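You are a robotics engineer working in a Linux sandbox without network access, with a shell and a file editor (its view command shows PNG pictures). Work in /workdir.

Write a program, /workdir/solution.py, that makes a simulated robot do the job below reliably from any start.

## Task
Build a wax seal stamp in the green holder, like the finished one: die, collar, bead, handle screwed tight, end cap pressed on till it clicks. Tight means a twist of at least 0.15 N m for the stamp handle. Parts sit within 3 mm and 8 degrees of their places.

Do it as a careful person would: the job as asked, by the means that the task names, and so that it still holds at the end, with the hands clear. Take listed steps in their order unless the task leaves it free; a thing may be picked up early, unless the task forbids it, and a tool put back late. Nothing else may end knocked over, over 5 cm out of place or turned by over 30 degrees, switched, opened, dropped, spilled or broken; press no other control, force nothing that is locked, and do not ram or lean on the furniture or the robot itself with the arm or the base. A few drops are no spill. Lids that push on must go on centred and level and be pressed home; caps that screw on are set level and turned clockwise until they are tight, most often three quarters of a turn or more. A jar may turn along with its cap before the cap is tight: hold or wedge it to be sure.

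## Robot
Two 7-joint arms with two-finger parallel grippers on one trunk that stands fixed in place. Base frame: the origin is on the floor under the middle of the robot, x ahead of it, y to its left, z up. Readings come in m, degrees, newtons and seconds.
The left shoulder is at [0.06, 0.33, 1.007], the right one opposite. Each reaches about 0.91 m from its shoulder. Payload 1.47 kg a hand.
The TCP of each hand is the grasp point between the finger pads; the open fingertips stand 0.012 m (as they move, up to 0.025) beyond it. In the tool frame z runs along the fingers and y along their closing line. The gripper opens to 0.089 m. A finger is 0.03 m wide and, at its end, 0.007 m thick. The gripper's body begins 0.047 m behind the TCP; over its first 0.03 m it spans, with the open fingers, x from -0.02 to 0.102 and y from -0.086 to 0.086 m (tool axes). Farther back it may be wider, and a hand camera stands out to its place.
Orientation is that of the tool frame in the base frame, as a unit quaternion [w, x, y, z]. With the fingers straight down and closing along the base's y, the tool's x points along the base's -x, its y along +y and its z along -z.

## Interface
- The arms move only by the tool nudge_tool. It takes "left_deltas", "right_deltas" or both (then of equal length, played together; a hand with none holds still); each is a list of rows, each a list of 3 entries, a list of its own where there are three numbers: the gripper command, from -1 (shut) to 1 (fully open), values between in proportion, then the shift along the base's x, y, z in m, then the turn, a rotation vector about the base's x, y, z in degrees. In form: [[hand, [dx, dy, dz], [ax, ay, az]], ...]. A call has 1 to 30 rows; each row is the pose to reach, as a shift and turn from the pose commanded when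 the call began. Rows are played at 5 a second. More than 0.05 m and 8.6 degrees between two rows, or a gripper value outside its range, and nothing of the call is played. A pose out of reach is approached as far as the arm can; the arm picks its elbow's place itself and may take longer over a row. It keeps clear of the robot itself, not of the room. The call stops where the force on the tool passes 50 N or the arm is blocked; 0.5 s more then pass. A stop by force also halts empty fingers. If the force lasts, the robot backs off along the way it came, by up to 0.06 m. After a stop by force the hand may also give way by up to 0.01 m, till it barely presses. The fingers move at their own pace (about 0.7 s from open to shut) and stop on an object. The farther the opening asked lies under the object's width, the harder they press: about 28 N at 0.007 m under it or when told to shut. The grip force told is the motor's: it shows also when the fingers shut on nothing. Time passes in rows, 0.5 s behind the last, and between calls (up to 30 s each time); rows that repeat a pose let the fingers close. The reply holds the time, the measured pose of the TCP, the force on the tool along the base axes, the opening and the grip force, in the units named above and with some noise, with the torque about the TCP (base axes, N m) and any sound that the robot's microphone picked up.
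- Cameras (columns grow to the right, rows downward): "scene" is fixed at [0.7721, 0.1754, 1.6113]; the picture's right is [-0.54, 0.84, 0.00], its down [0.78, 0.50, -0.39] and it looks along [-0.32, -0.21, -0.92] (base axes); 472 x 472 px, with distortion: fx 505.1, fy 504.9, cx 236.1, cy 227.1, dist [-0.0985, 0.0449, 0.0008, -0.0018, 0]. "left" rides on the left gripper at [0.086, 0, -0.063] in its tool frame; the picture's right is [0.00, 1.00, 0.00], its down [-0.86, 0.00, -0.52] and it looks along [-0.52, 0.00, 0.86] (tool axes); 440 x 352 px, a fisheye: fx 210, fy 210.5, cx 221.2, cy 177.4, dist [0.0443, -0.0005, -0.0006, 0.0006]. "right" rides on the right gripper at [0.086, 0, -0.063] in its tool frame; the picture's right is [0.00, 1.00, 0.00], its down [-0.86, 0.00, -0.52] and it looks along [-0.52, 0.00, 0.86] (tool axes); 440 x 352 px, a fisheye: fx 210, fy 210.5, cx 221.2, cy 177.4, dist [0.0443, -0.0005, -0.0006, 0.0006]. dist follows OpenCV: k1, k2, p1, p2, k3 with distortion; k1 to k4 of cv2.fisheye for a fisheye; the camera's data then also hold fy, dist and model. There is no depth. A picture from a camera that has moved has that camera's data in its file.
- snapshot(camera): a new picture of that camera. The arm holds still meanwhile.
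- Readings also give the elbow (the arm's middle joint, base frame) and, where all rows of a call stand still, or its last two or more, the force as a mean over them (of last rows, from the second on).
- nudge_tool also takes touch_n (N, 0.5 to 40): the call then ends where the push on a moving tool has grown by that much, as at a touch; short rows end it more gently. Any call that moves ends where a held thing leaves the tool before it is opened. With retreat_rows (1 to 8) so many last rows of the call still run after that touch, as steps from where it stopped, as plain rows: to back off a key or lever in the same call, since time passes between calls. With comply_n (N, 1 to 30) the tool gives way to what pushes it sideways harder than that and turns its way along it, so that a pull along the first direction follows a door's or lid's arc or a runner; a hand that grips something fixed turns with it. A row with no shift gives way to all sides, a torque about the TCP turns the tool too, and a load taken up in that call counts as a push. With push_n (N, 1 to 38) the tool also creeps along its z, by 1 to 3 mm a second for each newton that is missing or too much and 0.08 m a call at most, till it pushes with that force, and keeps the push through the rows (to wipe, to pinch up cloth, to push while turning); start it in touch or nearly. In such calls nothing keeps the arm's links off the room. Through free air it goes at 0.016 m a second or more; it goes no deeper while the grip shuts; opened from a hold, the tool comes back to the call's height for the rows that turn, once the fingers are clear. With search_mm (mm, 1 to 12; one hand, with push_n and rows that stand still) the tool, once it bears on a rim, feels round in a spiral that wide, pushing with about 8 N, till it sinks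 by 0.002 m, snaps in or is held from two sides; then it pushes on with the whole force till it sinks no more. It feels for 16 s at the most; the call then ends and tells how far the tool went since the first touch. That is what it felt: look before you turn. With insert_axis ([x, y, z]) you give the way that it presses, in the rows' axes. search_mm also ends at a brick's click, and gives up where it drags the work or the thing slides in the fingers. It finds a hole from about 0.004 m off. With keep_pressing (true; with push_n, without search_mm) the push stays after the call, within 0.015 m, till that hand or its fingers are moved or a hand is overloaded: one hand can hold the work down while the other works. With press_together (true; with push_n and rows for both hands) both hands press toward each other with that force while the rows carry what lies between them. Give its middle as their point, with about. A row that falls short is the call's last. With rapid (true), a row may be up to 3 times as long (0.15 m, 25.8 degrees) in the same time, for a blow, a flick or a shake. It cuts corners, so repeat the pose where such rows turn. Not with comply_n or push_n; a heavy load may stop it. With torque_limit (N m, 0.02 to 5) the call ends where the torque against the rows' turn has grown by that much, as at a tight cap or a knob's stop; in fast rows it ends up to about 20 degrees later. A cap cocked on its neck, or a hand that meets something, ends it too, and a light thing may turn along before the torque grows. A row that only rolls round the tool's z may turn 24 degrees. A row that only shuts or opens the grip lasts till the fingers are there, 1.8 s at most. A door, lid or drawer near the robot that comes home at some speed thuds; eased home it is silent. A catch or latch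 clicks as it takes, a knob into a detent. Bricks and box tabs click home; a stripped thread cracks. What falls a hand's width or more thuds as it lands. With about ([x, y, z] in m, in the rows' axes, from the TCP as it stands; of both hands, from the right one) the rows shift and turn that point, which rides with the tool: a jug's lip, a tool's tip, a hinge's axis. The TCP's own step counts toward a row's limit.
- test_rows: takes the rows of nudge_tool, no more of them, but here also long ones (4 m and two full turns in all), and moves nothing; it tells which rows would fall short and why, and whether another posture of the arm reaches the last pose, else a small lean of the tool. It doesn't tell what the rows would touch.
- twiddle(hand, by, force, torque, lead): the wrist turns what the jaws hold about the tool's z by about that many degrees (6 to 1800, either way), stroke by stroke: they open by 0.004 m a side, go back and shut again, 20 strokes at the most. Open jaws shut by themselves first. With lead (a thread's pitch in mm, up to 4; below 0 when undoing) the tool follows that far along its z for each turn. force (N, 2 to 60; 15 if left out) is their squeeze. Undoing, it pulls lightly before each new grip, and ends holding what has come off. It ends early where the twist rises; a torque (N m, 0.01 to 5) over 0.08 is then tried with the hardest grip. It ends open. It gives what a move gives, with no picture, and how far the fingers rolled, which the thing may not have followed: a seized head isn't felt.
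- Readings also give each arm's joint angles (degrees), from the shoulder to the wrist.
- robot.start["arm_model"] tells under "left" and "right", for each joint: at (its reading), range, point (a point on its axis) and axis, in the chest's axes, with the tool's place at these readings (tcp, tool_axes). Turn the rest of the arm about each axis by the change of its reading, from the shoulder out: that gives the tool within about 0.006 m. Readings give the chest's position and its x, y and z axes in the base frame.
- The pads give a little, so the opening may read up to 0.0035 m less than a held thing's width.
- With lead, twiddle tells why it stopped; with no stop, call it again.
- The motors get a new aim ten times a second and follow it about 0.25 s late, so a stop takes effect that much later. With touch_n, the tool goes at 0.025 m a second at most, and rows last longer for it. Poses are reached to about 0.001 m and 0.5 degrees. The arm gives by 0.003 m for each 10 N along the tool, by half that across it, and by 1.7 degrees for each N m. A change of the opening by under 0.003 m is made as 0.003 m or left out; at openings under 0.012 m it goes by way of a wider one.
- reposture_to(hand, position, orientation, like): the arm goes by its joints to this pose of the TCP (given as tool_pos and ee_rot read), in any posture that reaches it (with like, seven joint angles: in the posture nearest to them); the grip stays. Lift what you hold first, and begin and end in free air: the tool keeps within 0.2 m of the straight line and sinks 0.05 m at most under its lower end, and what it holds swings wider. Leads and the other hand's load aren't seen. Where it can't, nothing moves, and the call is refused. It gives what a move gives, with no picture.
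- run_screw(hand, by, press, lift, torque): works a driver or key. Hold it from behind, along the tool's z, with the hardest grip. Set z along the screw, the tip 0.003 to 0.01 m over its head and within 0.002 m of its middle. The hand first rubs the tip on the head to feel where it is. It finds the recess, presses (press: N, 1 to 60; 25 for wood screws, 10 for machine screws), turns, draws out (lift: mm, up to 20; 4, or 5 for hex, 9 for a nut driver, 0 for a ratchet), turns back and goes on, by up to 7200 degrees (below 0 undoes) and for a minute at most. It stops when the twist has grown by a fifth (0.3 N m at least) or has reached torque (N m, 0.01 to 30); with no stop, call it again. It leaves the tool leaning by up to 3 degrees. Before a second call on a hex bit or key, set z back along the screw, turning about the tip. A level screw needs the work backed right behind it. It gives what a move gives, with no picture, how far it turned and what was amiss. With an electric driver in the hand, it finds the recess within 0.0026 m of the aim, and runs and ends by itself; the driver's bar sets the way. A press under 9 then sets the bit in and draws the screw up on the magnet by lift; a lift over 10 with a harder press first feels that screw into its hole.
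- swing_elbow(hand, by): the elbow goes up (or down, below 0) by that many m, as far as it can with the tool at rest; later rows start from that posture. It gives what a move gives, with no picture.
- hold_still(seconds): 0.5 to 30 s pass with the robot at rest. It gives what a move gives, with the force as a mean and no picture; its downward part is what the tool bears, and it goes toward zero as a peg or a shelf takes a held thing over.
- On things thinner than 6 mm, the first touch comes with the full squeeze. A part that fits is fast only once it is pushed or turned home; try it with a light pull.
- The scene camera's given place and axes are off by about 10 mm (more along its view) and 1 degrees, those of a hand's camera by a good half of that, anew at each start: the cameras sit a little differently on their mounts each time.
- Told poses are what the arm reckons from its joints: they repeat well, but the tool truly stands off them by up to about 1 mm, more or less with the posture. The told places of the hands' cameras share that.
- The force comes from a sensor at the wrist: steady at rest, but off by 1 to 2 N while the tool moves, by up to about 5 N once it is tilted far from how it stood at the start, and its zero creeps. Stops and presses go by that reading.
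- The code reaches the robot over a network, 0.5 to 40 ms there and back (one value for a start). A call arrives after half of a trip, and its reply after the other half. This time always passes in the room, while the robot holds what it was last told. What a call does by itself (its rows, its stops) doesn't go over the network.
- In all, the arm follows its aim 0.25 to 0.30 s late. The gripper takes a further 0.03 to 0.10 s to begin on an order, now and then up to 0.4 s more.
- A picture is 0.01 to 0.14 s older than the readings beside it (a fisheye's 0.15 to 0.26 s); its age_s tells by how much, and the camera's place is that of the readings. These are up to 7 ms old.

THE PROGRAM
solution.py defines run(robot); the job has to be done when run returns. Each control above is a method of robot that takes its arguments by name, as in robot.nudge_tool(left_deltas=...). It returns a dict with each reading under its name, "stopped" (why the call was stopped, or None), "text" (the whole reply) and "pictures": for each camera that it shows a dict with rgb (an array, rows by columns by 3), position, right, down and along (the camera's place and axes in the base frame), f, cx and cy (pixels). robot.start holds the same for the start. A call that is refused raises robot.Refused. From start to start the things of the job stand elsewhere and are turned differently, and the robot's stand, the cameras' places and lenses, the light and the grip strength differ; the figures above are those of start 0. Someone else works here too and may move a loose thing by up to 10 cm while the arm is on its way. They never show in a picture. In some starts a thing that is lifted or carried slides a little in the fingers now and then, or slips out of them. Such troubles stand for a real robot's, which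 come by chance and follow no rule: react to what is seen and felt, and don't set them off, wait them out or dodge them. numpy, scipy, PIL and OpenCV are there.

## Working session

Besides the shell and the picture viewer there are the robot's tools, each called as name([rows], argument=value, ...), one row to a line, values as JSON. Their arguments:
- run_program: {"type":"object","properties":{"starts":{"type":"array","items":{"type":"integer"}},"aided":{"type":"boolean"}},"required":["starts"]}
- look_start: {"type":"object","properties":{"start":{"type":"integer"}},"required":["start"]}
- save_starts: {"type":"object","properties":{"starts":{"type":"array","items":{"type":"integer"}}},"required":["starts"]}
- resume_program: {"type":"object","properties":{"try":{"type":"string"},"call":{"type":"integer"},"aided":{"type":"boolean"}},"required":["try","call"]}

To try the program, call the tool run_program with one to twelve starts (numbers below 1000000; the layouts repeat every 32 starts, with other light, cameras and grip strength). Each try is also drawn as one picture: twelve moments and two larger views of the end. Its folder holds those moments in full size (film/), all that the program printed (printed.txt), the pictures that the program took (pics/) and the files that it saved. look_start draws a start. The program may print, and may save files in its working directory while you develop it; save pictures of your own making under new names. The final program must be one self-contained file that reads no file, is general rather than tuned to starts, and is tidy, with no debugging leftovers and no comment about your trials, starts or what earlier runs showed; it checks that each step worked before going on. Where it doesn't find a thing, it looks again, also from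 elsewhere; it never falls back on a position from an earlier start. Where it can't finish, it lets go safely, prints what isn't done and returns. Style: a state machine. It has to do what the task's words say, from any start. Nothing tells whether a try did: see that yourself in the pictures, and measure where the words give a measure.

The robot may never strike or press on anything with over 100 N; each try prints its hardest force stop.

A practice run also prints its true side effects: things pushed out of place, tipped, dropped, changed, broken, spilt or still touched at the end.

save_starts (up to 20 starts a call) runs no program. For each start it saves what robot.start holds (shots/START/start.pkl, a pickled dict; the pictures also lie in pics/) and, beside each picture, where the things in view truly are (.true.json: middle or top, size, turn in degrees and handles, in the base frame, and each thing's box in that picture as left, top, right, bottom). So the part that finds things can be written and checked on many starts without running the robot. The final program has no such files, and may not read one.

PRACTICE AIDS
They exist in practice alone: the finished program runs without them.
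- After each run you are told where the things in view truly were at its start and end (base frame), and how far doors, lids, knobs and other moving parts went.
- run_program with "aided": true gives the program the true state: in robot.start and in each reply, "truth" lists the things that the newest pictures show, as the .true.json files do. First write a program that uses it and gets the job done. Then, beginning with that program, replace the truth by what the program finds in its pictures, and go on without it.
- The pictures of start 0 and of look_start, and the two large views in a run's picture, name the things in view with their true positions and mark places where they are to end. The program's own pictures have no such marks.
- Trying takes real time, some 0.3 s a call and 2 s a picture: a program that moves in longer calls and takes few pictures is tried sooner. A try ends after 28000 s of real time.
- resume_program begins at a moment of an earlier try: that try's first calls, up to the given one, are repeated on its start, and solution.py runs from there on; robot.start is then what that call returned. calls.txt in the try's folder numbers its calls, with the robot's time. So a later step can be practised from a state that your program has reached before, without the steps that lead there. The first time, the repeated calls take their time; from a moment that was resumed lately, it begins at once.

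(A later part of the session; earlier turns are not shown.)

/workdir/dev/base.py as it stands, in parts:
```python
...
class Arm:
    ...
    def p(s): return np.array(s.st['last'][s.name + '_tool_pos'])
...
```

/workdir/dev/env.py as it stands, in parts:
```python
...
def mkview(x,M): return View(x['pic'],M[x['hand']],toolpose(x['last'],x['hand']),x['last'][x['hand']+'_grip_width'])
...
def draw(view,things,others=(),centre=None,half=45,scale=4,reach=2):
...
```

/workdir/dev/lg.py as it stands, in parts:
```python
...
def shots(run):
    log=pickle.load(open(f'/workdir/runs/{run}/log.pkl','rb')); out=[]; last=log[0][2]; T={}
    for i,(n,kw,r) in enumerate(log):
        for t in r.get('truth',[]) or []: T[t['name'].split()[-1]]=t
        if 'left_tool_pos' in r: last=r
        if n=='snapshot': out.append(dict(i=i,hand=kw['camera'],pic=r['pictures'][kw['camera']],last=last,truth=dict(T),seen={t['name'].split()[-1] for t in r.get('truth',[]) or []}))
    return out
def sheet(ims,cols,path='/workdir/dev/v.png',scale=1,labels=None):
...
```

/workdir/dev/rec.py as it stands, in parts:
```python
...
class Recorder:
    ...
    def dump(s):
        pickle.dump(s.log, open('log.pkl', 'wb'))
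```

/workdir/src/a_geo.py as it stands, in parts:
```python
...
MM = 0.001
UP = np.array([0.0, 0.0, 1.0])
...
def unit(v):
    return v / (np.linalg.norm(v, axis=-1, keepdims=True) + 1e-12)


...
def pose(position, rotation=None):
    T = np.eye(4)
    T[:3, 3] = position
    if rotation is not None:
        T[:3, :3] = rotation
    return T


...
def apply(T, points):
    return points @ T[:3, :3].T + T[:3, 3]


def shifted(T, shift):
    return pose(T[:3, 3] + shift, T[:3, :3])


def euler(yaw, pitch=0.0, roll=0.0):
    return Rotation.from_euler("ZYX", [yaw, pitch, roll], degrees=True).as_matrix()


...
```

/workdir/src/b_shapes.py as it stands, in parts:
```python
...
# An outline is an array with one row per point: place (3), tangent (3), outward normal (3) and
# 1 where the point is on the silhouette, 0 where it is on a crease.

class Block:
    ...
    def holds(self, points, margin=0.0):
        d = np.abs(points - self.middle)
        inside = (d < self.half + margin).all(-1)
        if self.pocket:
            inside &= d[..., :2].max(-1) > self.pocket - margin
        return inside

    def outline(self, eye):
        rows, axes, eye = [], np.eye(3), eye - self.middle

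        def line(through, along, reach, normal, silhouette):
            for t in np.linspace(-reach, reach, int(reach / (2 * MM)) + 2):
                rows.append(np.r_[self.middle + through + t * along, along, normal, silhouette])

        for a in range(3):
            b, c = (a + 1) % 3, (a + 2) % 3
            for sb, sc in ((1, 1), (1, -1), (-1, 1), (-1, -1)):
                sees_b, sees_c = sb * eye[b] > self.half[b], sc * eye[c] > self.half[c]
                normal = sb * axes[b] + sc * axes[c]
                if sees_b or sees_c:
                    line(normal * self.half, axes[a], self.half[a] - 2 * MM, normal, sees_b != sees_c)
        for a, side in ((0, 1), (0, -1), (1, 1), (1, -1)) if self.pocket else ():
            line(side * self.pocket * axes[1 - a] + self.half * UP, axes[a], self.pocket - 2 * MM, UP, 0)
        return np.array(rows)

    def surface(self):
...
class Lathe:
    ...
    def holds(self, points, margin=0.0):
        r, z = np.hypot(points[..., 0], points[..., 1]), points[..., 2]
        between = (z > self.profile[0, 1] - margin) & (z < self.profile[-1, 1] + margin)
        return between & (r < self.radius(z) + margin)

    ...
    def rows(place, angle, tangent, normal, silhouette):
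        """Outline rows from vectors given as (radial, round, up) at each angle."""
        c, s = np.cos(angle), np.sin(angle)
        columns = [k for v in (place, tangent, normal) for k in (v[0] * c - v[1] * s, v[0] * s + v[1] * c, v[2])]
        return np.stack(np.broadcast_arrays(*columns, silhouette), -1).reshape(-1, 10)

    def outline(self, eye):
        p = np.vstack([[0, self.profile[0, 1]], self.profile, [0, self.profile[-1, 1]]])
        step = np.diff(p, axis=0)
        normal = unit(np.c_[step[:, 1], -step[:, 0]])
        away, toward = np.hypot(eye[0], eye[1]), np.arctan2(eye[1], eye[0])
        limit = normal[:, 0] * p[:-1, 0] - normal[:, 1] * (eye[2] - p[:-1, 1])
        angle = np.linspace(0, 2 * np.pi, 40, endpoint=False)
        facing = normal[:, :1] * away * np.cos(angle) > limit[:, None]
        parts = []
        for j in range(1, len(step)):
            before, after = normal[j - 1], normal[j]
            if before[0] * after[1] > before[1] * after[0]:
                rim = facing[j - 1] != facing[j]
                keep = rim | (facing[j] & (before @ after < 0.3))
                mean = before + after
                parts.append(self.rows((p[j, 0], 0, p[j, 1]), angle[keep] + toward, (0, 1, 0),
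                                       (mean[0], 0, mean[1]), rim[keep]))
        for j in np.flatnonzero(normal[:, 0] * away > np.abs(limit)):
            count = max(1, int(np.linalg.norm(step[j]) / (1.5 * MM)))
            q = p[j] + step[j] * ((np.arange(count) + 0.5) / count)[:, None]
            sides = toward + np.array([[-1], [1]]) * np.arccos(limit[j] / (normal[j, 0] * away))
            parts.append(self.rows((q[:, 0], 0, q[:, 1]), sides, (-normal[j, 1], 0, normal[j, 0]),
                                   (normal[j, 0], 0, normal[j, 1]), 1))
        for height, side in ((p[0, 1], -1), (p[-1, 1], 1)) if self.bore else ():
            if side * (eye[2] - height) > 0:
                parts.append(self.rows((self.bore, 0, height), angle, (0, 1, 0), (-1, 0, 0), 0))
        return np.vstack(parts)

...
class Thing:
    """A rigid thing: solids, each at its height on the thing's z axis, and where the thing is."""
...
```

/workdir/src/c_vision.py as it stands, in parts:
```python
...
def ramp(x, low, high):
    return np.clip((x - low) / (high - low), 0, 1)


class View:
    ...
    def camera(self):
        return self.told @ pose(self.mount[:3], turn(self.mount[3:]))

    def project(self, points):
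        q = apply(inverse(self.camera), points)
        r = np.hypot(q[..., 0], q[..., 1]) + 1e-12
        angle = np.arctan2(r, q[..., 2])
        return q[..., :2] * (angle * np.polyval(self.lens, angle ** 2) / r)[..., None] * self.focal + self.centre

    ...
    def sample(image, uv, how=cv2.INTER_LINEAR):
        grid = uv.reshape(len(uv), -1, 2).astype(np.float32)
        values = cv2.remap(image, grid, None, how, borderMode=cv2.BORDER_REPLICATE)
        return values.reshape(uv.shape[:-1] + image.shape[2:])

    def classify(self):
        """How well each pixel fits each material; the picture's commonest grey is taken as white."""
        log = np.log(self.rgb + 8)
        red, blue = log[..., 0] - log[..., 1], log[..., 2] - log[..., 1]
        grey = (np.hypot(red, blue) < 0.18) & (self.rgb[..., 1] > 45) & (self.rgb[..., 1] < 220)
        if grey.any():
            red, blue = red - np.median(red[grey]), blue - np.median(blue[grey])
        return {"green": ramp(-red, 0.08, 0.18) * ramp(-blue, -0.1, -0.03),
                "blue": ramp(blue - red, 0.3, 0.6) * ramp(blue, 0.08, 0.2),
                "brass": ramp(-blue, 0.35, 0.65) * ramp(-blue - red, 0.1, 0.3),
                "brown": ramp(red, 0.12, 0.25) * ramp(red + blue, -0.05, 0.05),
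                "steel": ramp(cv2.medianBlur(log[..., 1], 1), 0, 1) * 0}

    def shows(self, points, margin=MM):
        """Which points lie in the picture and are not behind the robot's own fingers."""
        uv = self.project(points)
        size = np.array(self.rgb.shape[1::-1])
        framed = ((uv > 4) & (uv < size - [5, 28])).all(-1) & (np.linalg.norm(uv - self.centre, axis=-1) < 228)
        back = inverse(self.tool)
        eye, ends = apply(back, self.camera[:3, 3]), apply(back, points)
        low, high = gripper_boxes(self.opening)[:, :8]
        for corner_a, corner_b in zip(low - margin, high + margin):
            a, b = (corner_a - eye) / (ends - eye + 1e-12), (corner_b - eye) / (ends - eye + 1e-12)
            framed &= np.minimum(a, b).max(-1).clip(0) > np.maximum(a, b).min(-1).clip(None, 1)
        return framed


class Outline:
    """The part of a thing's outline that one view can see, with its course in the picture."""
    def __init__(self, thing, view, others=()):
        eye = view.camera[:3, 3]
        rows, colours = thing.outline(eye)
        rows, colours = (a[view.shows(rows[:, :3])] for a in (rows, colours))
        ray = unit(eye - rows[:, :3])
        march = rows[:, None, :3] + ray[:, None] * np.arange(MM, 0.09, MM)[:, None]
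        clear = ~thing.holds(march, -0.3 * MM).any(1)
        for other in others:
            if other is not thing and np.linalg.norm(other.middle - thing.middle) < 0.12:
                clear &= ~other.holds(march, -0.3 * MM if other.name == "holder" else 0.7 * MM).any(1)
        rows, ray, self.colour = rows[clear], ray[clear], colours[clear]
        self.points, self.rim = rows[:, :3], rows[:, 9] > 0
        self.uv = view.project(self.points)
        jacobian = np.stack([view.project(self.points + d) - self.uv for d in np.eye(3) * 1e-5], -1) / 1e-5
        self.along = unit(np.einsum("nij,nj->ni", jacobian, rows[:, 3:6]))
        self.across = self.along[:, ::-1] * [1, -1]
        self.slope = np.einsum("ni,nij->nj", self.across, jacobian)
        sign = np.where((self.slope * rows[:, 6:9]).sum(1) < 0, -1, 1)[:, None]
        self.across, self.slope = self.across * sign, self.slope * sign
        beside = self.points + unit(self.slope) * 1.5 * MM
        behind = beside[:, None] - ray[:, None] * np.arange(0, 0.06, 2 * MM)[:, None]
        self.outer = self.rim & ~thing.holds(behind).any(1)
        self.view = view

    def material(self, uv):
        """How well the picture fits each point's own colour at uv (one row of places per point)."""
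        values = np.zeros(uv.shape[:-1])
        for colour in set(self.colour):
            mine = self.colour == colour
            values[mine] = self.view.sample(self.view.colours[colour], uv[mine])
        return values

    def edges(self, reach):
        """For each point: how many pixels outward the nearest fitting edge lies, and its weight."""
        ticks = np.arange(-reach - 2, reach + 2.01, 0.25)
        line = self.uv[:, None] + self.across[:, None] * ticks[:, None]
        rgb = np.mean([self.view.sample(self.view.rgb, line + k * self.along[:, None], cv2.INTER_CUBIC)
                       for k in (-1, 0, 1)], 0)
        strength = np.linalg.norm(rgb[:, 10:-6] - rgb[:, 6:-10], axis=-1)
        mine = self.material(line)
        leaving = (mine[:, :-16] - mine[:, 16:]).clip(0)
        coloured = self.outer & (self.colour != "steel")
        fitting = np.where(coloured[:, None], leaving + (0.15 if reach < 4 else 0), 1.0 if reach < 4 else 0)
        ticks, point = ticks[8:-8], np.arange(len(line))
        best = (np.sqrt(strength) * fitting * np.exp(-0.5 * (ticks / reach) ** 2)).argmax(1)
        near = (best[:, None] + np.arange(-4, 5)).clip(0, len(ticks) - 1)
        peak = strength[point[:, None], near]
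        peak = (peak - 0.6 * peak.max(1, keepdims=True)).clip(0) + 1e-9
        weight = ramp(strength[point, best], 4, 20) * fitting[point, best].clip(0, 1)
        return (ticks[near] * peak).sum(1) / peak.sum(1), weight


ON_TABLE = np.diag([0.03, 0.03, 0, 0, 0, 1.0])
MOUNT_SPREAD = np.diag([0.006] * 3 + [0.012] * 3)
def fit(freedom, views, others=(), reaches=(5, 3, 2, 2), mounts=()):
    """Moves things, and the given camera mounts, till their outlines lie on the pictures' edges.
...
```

View /workdir/dev/v.png

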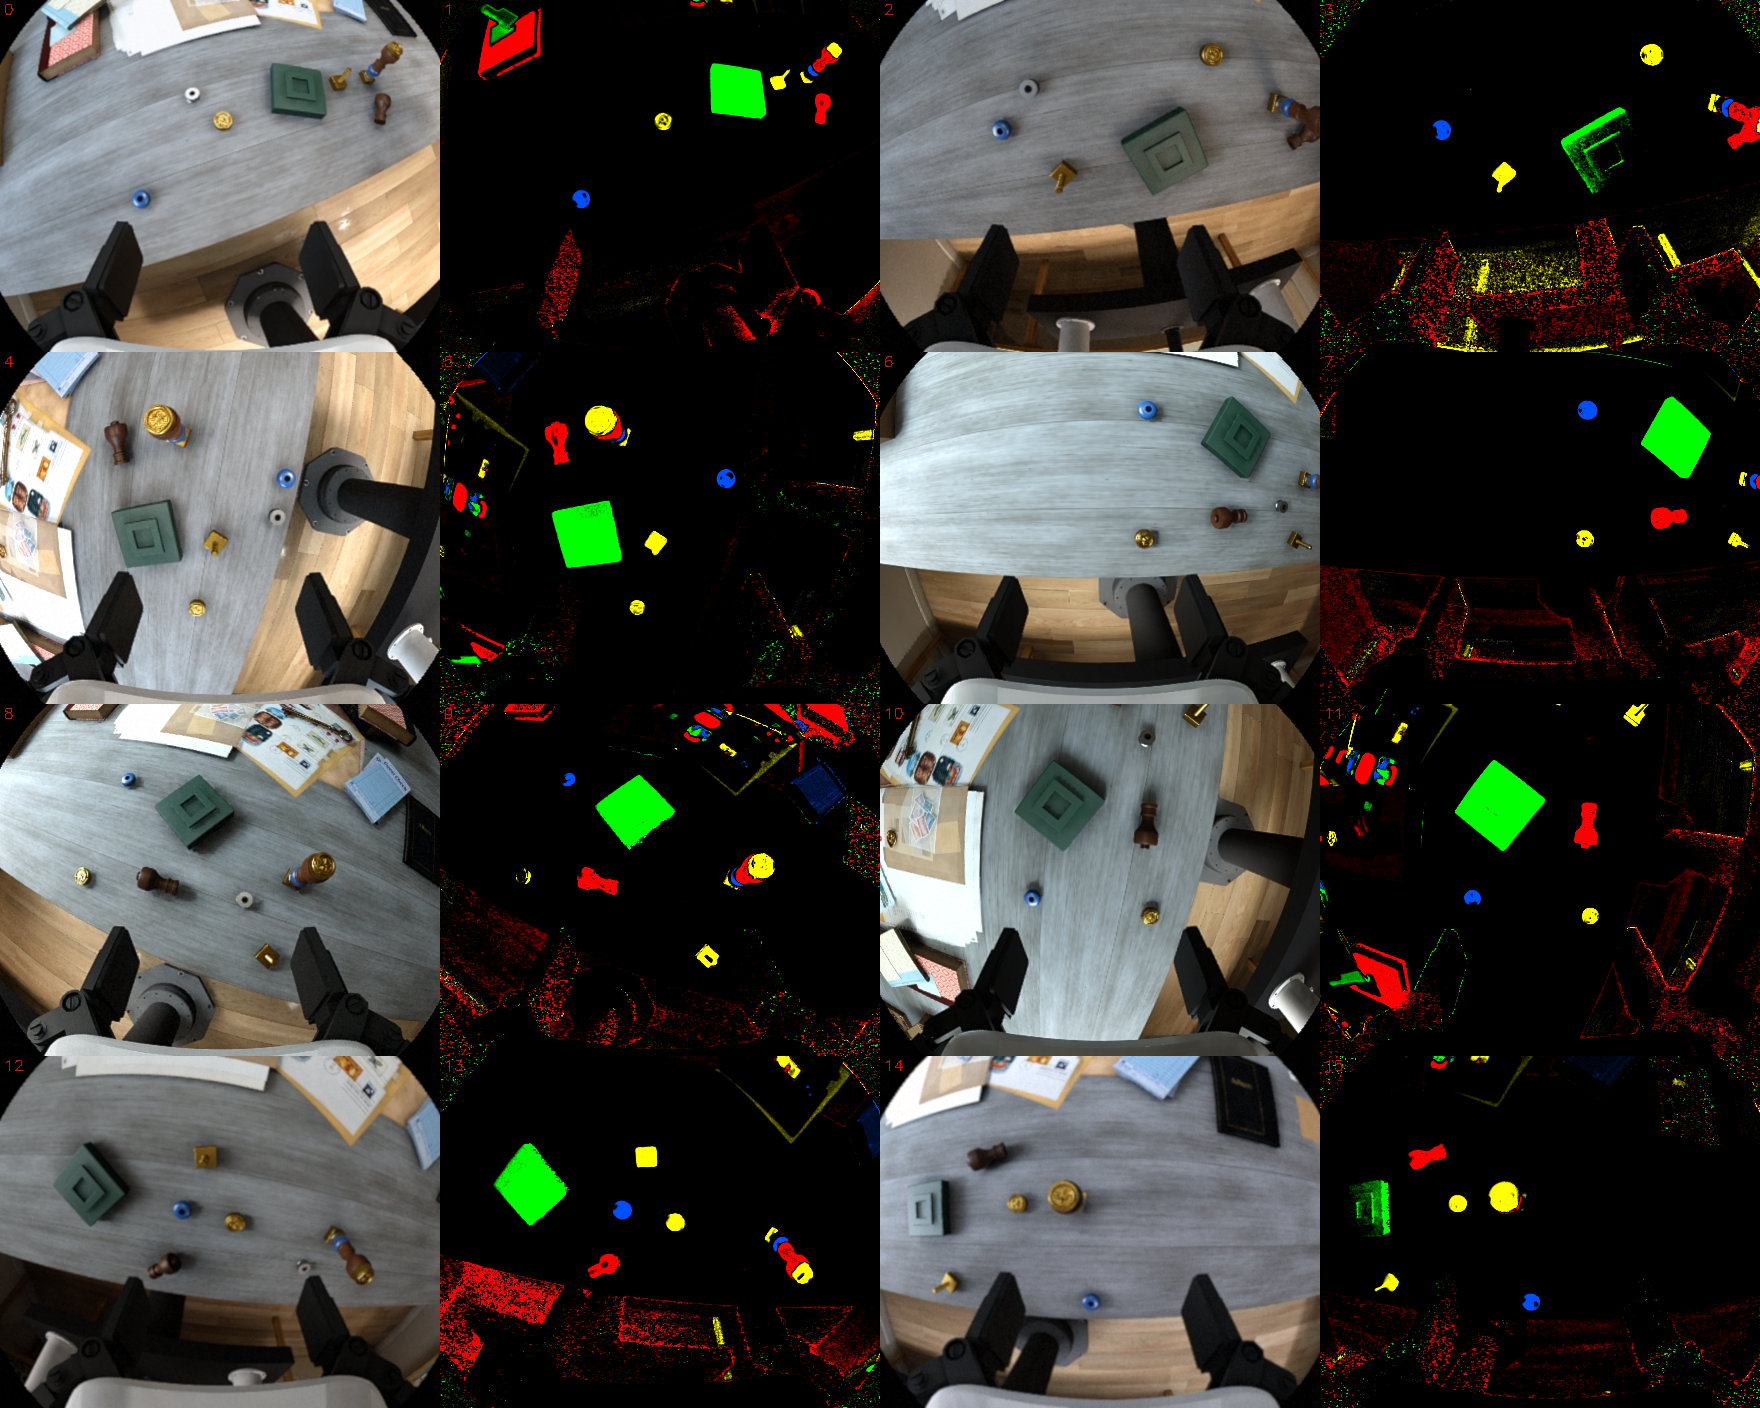

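```bash
cd /workdir/dev; cat > t5.py <<'E'
from env import *
C=pickle.load(open('cal012.pkl','rb'))
D={k:[] for k in ['holder','die','cap','bead','sample','table']}
for s in C:
    S=shots(f'012_start{s}'); M,P=C[s]
    for x in S:
        v=mkview(x,M); log=np.log(cv2.GaussianBlur(v.rgb,(0,0),0.7)+8); red,blue=log[...,0]-log[...,1],log[...,2]-log[...,1]
        grey=(np.hypot(red,blue)<0.18)&(v.rgb[...,1]>45)&(v.rgb[...,1]<220)
        F=np.dstack([red-np.median(red[grey]),blue-np.median(blue[grey]),log[...,1]-np.median(log[...,1][grey])])
        rs=np.random.rand(40,3)-.5
        for n,(r,z) in dict(holder=(0.07,0.021),die=(0.018,0.012),cap=(0.016,0.009),bead=(0.016,0.008),sample=(0.012,0.07),table=(0,0)).items():
            if n=='table': p=np.c_[0.68+rs[:,0]*0.26,rs[:,1]*0.7,rs[:,0]*0+0.76]; p=p[np.all([np.linalg.norm(v.project(p)-v.project(Thing(k,P[k]).middle),axis=1)>60 for k in P],0)]
            elif n in P: p=apply(P[n],rs*[r,r,0]+UP*z)
            else: continue
            if len(p): p=p[v.shows(p,0.003)]
            if len(p): D[n].append(v.sample(F,v.project(p)))
ims=[]
for ax in ((0,1),(0,2)):
  im=np.zeros((800,800,3),np.uint8)+30
  for k in np.arange(-2,2,0.2):
    cv2.line(im,(int(300+k*400),0),(int(300+k*400),800),(70,70,70) if abs(k)>.01 else (200,200,200)); cv2.line(im,(0,int(300-k*300)),(800,int(300-k*300)),(70,70,70) if abs(k)>.01 else (200,200,200))
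  for n,c in dict(table=(200,200,200),holder=(0,255,0),die=(255,255,0),cap=(255,160,0),bead=(60,120,255),sample=(255,0,0)).items():
    d=np.vstack(D[n])
    if ax==(0,1): print(n,len(d),np.percentile(d,[2,10,50,90,98],axis=0).T.round(2).tolist())
    u=(300+d[:,ax[0]]*400).astype(int).clip(0,799); w=(300-d[:,ax[1]]*300).astype(int).clip(0,799); im[w,u]=c
  ims.append(im)
sheet(ims,2)
E
python3 t5.py
```

```text
table 2279 [[-0.04, -0.02, -0.0, 0.03, 0.1], [-0.11, -0.03, 0.0, 0.02, 0.03], [-0.53, -0.18, 0.01, 0.17, 0.3]]
holder 7309 [[-0.48, -0.38, -0.27, -0.15, -0.07], [-0.21, -0.18, -0.11, -0.02, 0.03], [-1.2, -0.88, -0.51, -0.18, 0.2]]
die 5606 [[0.02, 0.11, 0.27, 0.4, 0.49], [-1.29, -1.13, -0.89, -0.45, -0.19], [-1.51, -1.0, -0.25, 0.35, 0.56]]
cap 6104 [[0.09, 0.14, 0.25, 0.33, 0.38], [-1.15, -1.01, -0.8, -0.51, -0.3], [-0.85, -0.53, -0.08, 0.24, 0.43]]
bead 5399 [[-0.78, -0.61, -0.37, -0.17, -0.04], [0.07, 0.23, 0.4, 0.54, 0.7], [-1.85, -1.0, -0.3, 0.05, 0.32]]
sample 2640 [[0.06, 0.13, 0.39, 0.5, 0.55], [-1.17, -0.96, -0.44, -0.17, -0.08], [-1.76, -1.47, -0.92, 0.22, 0.44]]
```

View /workdir/dev/v.png

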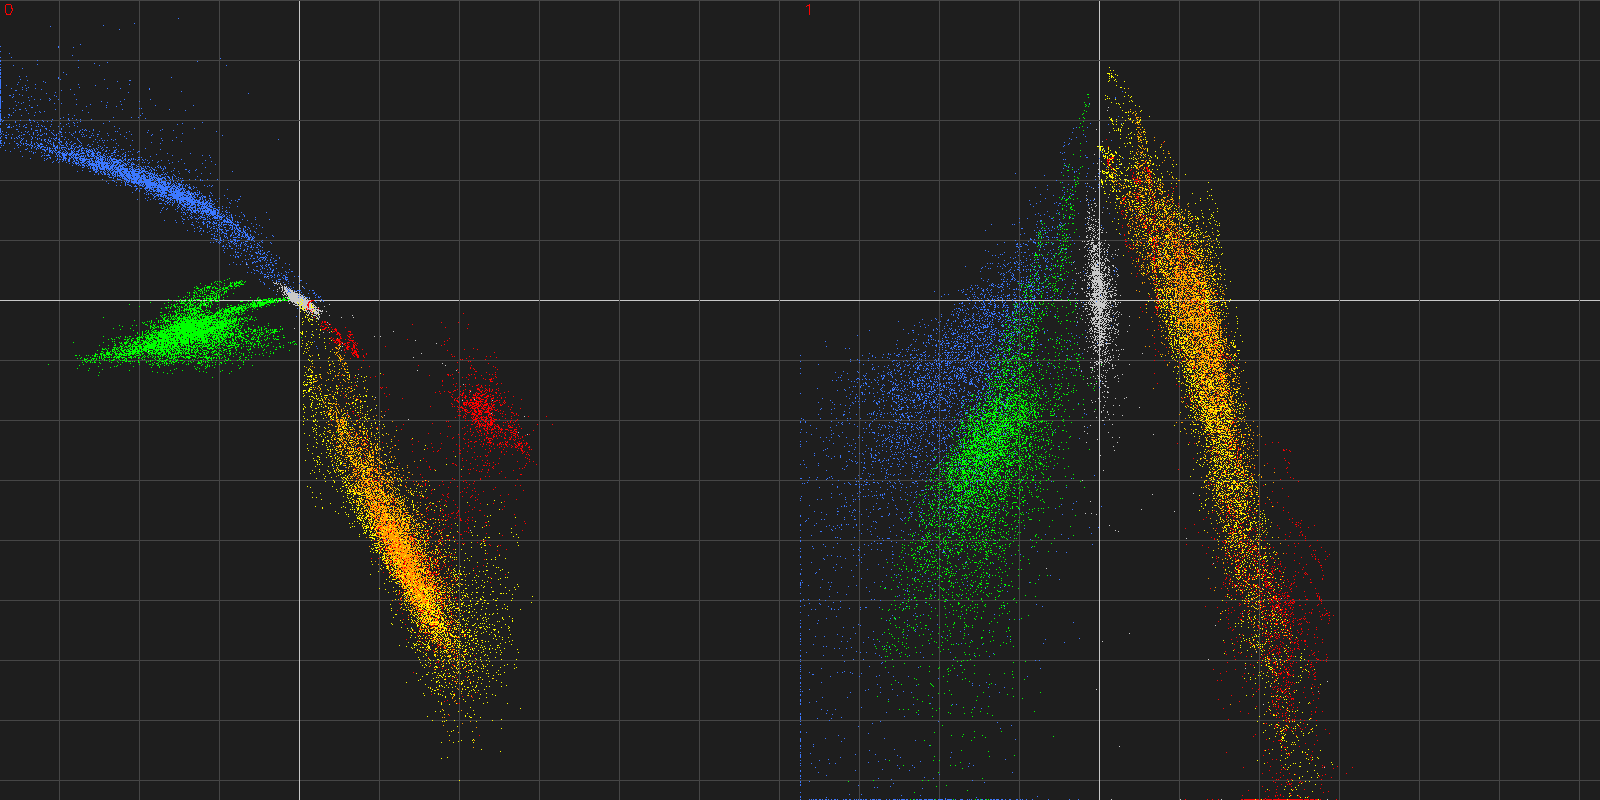

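```bash
cd /workdir; python3 - <<'E'
s=open('src/c_vision.py').read()
a=s.index('        log = np.log(self.rgb + 8)'); b=s.index('    def shows(')
s=s[:a]+'''        log = np.log(cv2.GaussianBlur(self.rgb, (0, 0), 0.6) + 8)
        red, light, blue = log[..., 0] - log[..., 1], log[..., 1], log[..., 2] - log[..., 1]
        grey = (np.hypot(red, blue) < 0.18) & (self.rgb[..., 1] > 45) & (self.rgb[..., 1] < 220)
        if grey.any():
            red, blue = red - np.median(red[grey]), blue - np.median(blue[grey])
        hollow = cv2.morphologyEx(light, cv2.MORPH_BLACKHAT, cv2.getStructuringElement(cv2.MORPH_ELLIPSE, (19, 19)))
        return {"green": ramp(-red - blue, 0.06, 0.16) * ramp(-red, 0.02, 0.08) * ramp(-blue, -0.16, -0.1),
                "blue": ramp(blue - red, 0.2, 0.5) * ramp(blue, 0.08, 0.16),
                "brass": ramp(-blue - 1.75 * red, 0.03, 0.18) * ramp(red, -0.08, -0.02) * ramp(-blue, 0.15, 0.35),
                "brown": ramp(red, 0.12, 0.25) * ramp(1.4 * red + blue, -0.03, 0.08),
                "steel": 1 - ramp(hollow, 0.15, 0.8)}

'''+s[b:]
s=s.replace('''        self.points, self.rim = rows[:, :3], rows[:, 9] > 0
        self.uv = view.project(self.points)
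        jacobian = np.stack(''','''        self.points, kind = rows[:, :3], rows[:, 9]
        self.uv = view.project(self.points)
        self.jacobian = jacobian = np.stack(''')
s=s.replace('''        self.outer = self.rim & ~thing.holds(behind).any(1)
''','''        self.outer = (kind == RIM) & ~thing.holds(behind).any(1)
        self.telling = np.where(self.colour == "steel", kind == BORE, self.outer)
        self.trust = np.where(self.outer | (kind == BORE), 1.0, 0.4)
''')
s=s.replace('''        coloured = self.outer & (self.colour != "steel")
        fitting = np.where(coloured[:, None],''','''        fitting = np.where(self.telling[:, None],''')
s=s.replace('''* fitting[point, best].clip(0, 1)''','''* fitting[point, best].clip(0, 1) * self.trust''')
s=s.replace('''    def edges(self, reach):''','''    def contrast(self, shifts, spread):
        """For each shift of the thing: how much more of its colour lies just inside than just outside."""
        uv = self.uv[:, None] + np.einsum("nij,kj->nki", self.jacobian, shifts)
        step = self.across * (np.linalg.norm(self.slope, axis=1) * spread).clip(1.5)[:, None]
        return (self.material(uv - step[:, None]) - self.material(uv + step[:, None]))[self.telling].mean(0)

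    def edges(self, reach):''')
s+='''
def likeness(thing, views, others=(), shifts=np.zeros((1, 3))):
    """From 0 to 1 for each shift: how well the views show the thing there. NaN if none could show it."""
    total, weight = np.zeros(len(shifts)), 0.0
    for view in views:
        line = Outline(thing, view, others)
        if line.telling.sum() >= 8:
            w = line.telling.sum() * np.linalg.norm(line.slope, axis=1).mean()
            total += w * line.contrast(shifts, (5 if thing.name == "holder" else 1.6) * MM)
            weight += w
    return total / weight if weight else total + np.nan


def lying(thing, place, yaw, pitch):
    """The pose of the thing at rest with its middle over `place`, whose z is that of the support."""
    R = euler(yaw, pitch)
    middle = R @ UP * thing.height / 2
    return pose(place - [middle[0], middle[1], (thing.points @ R[2]).min() if pitch else 0.0], R)


def candidates(name, views, table, others):
    """The places on the table where the views agree on the thing's colour."""
    colour, height, size = TELLTALE[name]
    x, y = np.meshgrid(np.arange(*WORK_X, 3 * MM), np.arange(*WORK_Y, 3 * MM))
    grid = np.dstack([x, y, np.full_like(x, table + height * MM)])
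    total, weight = np.zeros_like(x), np.zeros_like(x)
    for view in views:
        ray = view.camera[:3, 3] - grid
        w = view.shows(grid, 3 * MM) * (unit(ray)[..., 2] / np.linalg.norm(ray, axis=-1) * 0.3) ** 2
        value = view.sample(view.colours[colour], view.project(grid))
        total += w * (1 - value if colour == "steel" else value)
        weight += w
    fused = total / (weight + 0.05)
    response = ndimage.gaussian_filter(fused, size / 12) - ndimage.gaussian_filter(fused, size / 4)
    peaks = (response == ndimage.maximum_filter(response, 7)) & (response > 0.08)
    places = grid[peaks][np.argsort(-response[peaks])] - UP * height * MM
    return [p for p in places if all(np.linalg.norm((o.middle - p)[:2]) > 0.02 for o in others if o.name != name)][:6]


def find(name, views, table, others=(), pitches=(0,)):
    """The best fitting pose of a thing on the table: (likeness, thing), or (0, None)."""
    ticks = np.arange(-6, 7) * (3 if name == "holder" else 1.5) * MM
    shifts = np.array([[x, y, 0] for x in ticks for y in ticks])
    best = (0.0, None)
    for place in candidates(name, views, table, others):
        near = sorted((v for v in views if v.shows(place[None] + UP * 0.01, 8 * MM)[0]),
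                      key=lambda v: np.linalg.norm(v.camera[:3, 3] - place))[:5]
        for pitch in pitches if near else ():
            thing, trials = Thing(name), []
            period = 360 if pitch % 180 else 90 if isinstance(thing.solids[0][0], Block) else 1
            for yaw in range(0, period, 15):
                thing.pose = lying(thing, place, yaw, pitch)
                score = np.nan_to_num(likeness(thing, near[:2], others, shifts))
                trials.append((score.max(), yaw, shifted(thing.pose, shifts[score.argmax()])))
            score, _, thing.pose = max(trials)
            if score > 0.15:
                fit({thing: ON_TABLE}, near, others, reaches=(4, 3, 2))
                score = np.nan_to_num(likeness(thing, near, others)[0])
                best = max(best, (score, thing), key=lambda found: found[0])
    return best

'''
s=s.replace('''ON_TABLE = np''','''WORK_X, WORK_Y = (0.40, 0.92), (-0.48, 0.48)
TELLTALE = {"holder": ("green", 20, 85), "sample": ("brown", 70, 28), "die": ("brass", 9, 25),
            "collar": ("steel", 11, 8), "bead": ("blue", 8, 25), "handle": ("brown", 15, 32), "cap": ("brass", 8, 25)}
ON_TABLE = np''')
open('src/c_vision.py','w').write(s)
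s=open('src/b_shapes.py').read()
s=s.replace('''# 1 where the point is on the silhouette, 0 where it is on a crease.
''','''# kind of edge.

CREASE, RIM, BORE = 0, 1, 2

''').replace('(-1, 0, 0), 0))','(-1, 0, 0), BORE))').replace('normal[j, 1]), 1))','normal[j, 1]), RIM))').replace('UP, 0)\n        return np.array(rows)','UP, CREASE)\n        return np.array(rows)')
open('src/b_shapes.py','w').write(s)
E
cd dev; cat > t6.py <<'E'
from env import *
C=pickle.load(open('cal012.pkl','rb'))
sub=eval(sys.argv[1]); out={}
for s in C:
    S=shots(f'012_start{s}'); M={'left':np.zeros(6),'right':np.zeros(6)}
    SS=[[x for x in S if x['hand']==h] for h in M]; T=SS[1][8]['truth']
    V=[mkview(x[i],M) for x in SS for i in sub]; th={}; t=time.time(); txt=''
    for n in ['holder','sample','bead','handle','cap','die','collar']:
        sc,o=find(n,V,0.76,list(th.values()),(82,) if n=='handle' else (0,))
        if o is None: txt+=' %s NONE'%n; continue
        th[n]=o
        if n=='holder': fit({o:ON_TABLE},V,reaches=(14,10,6,4),mounts=list(M.values()))
        if n in('handle','collar'): fit({o:ON_TABLE for o in th.values()},V,th.values(),reaches=(5,3,2,2),mounts=list(M.values()))
        txt+=' %s %.2f %.1f'%(n,sc,np.linalg.norm((o.middle-T['stamp' if n=='sample' else n]['centre'])[:2])*1e3)
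    print(s,'%.0fs'%(time.time()-t),txt); print('    ',*[(M[h]-C[s][0][h])*[1e3,1e3,1e3,57,57,57] for h in M],[round(likeness(o,V,th.values())[0],2).item() for o in th.values()])
    out[s]=(M,{n:t.pose for n,t in th.items()})
pickle.dump(out,open('cal012s.pkl','wb'))
E
python3 t6.py "[0,1,2,3,4]"
```

```text
1 11s  holder 0.69 1.5 sample 0.68 1.8 bead 0.86 2.8 handle 0.88 0.9 cap 0.92 1.6 die 0.73 0.9 collar 0.99 1.7
     [-0.46 -0.49  1.02 -0.07  0.14  0.15] [ 0.17  0.34  0.62  0.1  -0.02 -0.09] [1.0, 0.69, 0.84, 0.9, 0.91, 0.69, 0.98]
2 11s  holder 0.93 0.3 sample 0.57 0.5 bead 0.85 0.7 handle 0.83 1.5 cap 0.85 0.2 die 0.78 1.0 collar 0.95 0.7
     [ 1.01  1.09  0.96  0.26 -0.23 -0.4 ] [-2.66 -1.25 -1.69 -0.16  0.38  0.05] [0.94, 0.58, 0.85, 0.87, 0.83, 0.72, 0.95]
3 11s  holder 0.75 1.6 sample 0.60 1.9 bead 0.93 2.5 handle 0.82 1.2 cap 0.94 1.8 die 0.79 1.4 collar 0.96 1.9
     [ 1.09  0.12  0.47  0.05 -0.16  0.14] [ 0.18 -0.48  1.03 -0.04 -0.08 -0.06] [0.99, 0.67, 0.96, 0.79, 0.91, 0.78, 0.96]
4 10s  holder 0.73 1.6 sample 0.60 313.3 bead 0.83 1.2 handle 0.66 0.8 cap 0.84 1.6 die 0.85 1.8 collar 0.83 2.1
     [ 1.1   0.08 -0.5   0.03 -0.17  0.04] [ 0.52  0.55 -0.35  0.07 -0.08  0.02] [0.94, 0.68, 0.91, 0.77, 0.71, 0.67, 0.59]
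7 11s  holder 1.00 0.9 sample 0.65 0.7 bead 0.96 0.9 handle 0.83 0.9 cap 0.96 1.0 die 0.88 0.3 collar 0.99 0.8
     [ 0.06  0.4   0.57  0.06  0.03 -0.18] [-0.42 -0.82  0.03 -0.1   0.05 -0.  ] [0.97, 0.69, 0.96, 0.79, 0.95, 0.83, 0.94]
10 11s  holder 0.77 0.2 sample 0.56 1.0 bead 0.91 1.1 handle 0.75 0.5 cap 0.76 0.9 die 0.63 1.3 collar 0.97 1.4
     [-0.39 -0.12  0.49 -0.02  0.06 -0.05] [ 0.35 -0.01  0.07 -0.   -0.08  0.  ] [0.98, 0.6, 0.97, 0.8, 0.66, 0.58, 0.87]
13 10s  holder 0.98 0.6 sample NONE bead 0.89 1.0 handle 0.85 0.7 cap 0.78 0.5 die 0.60 0.1 collar 0.65 0.6
     [ 1.02 -0.68  0.24 -0.11 -0.16 -0.03] [ 0.    0.26  0.66  0.05 -0.01  0.02] [0.93, 0.8, 0.82, 0.69, 0.53, 0.39]
22 11s  holder 0.62 1.8 sample 0.63 1.2 bead 0.96 2.0 handle 0.73 1.4 cap 0.90 0.6 die 0.66 1.0 collar 0.98 0.6
     [ 1.39  0.44  0.13  0.06 -0.22 -0.04] [ 0.13  0.19  0.8   0.02 -0.01 -0.09] [1.0, 0.68, 0.96, 0.7, 0.85, 0.73, 0.98]
```

```bash
cd /workdir/dev; cat > t7.py <<'E'
from env import *
C=pickle.load(open('cal012.pkl','rb')); D=pickle.load(open('cal012s.pkl','rb')); ims=[]
for s in (4,13):
    S=shots(f'012_start{s}'); M=C[s][0]
    SS=[[x for x in S if x['hand']==h] for h in M]; print(SS[1][8]['truth']['stamp'], D[s][1].get('sample'))
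    V=[mkview(x[i],M) for x in SS for i in range(5)]
    print(candidates('sample',V,0.76,[]))
    th=Thing('sample',C[s][1]['sample'])
    ims+=[draw(v,[th],half=60,scale=2.9) if 0 else draw(v,[th],half=58,scale=3) for v in V[5:]]
sheet(ims,5)
E
python3 t7.py
```

```text
{'name': 'postage stamp', 'centre': [0.902, -0.15, 0.77], 'size': [0.022, 0.026, 0.0], 'yaw': -83.0, 'tilt': 1, 'foot_top_z': [0.77, 0.77]} [[ 0.18 -0.98  0.    0.64]
 [ 0.98  0.18  0.   -0.32]
 [ 0.    0.    1.    0.76]
 [ 0.    0.    0.    1.  ]]
[array([ 0.64, -0.31,  0.76]), array([0.46, 0.44, 0.76]), array([ 0.87, -0.21,  0.76]), array([0.5 , 0.36, 0.76]), array([0.84, 0.35, 0.76]), array([0.51, 0.32, 0.76])]
{'name': 'finished seal stamp', 'centre': [0.64, -0.165, 0.811], 'size': [0.032, 0.032, 0.102], 'yaw': -100.0, 'tilt': 0, 'foot_top_z': [0.76, 0.862]} None
[array([ 0.86, -0.04,  0.76]), array([0.46, 0.42, 0.76]), array([0.89, 0.29, 0.76]), array([0.82, 0.37, 0.76]), array([0.84, 0.29, 0.76]), array([0.87, 0.37, 0.76])]
```

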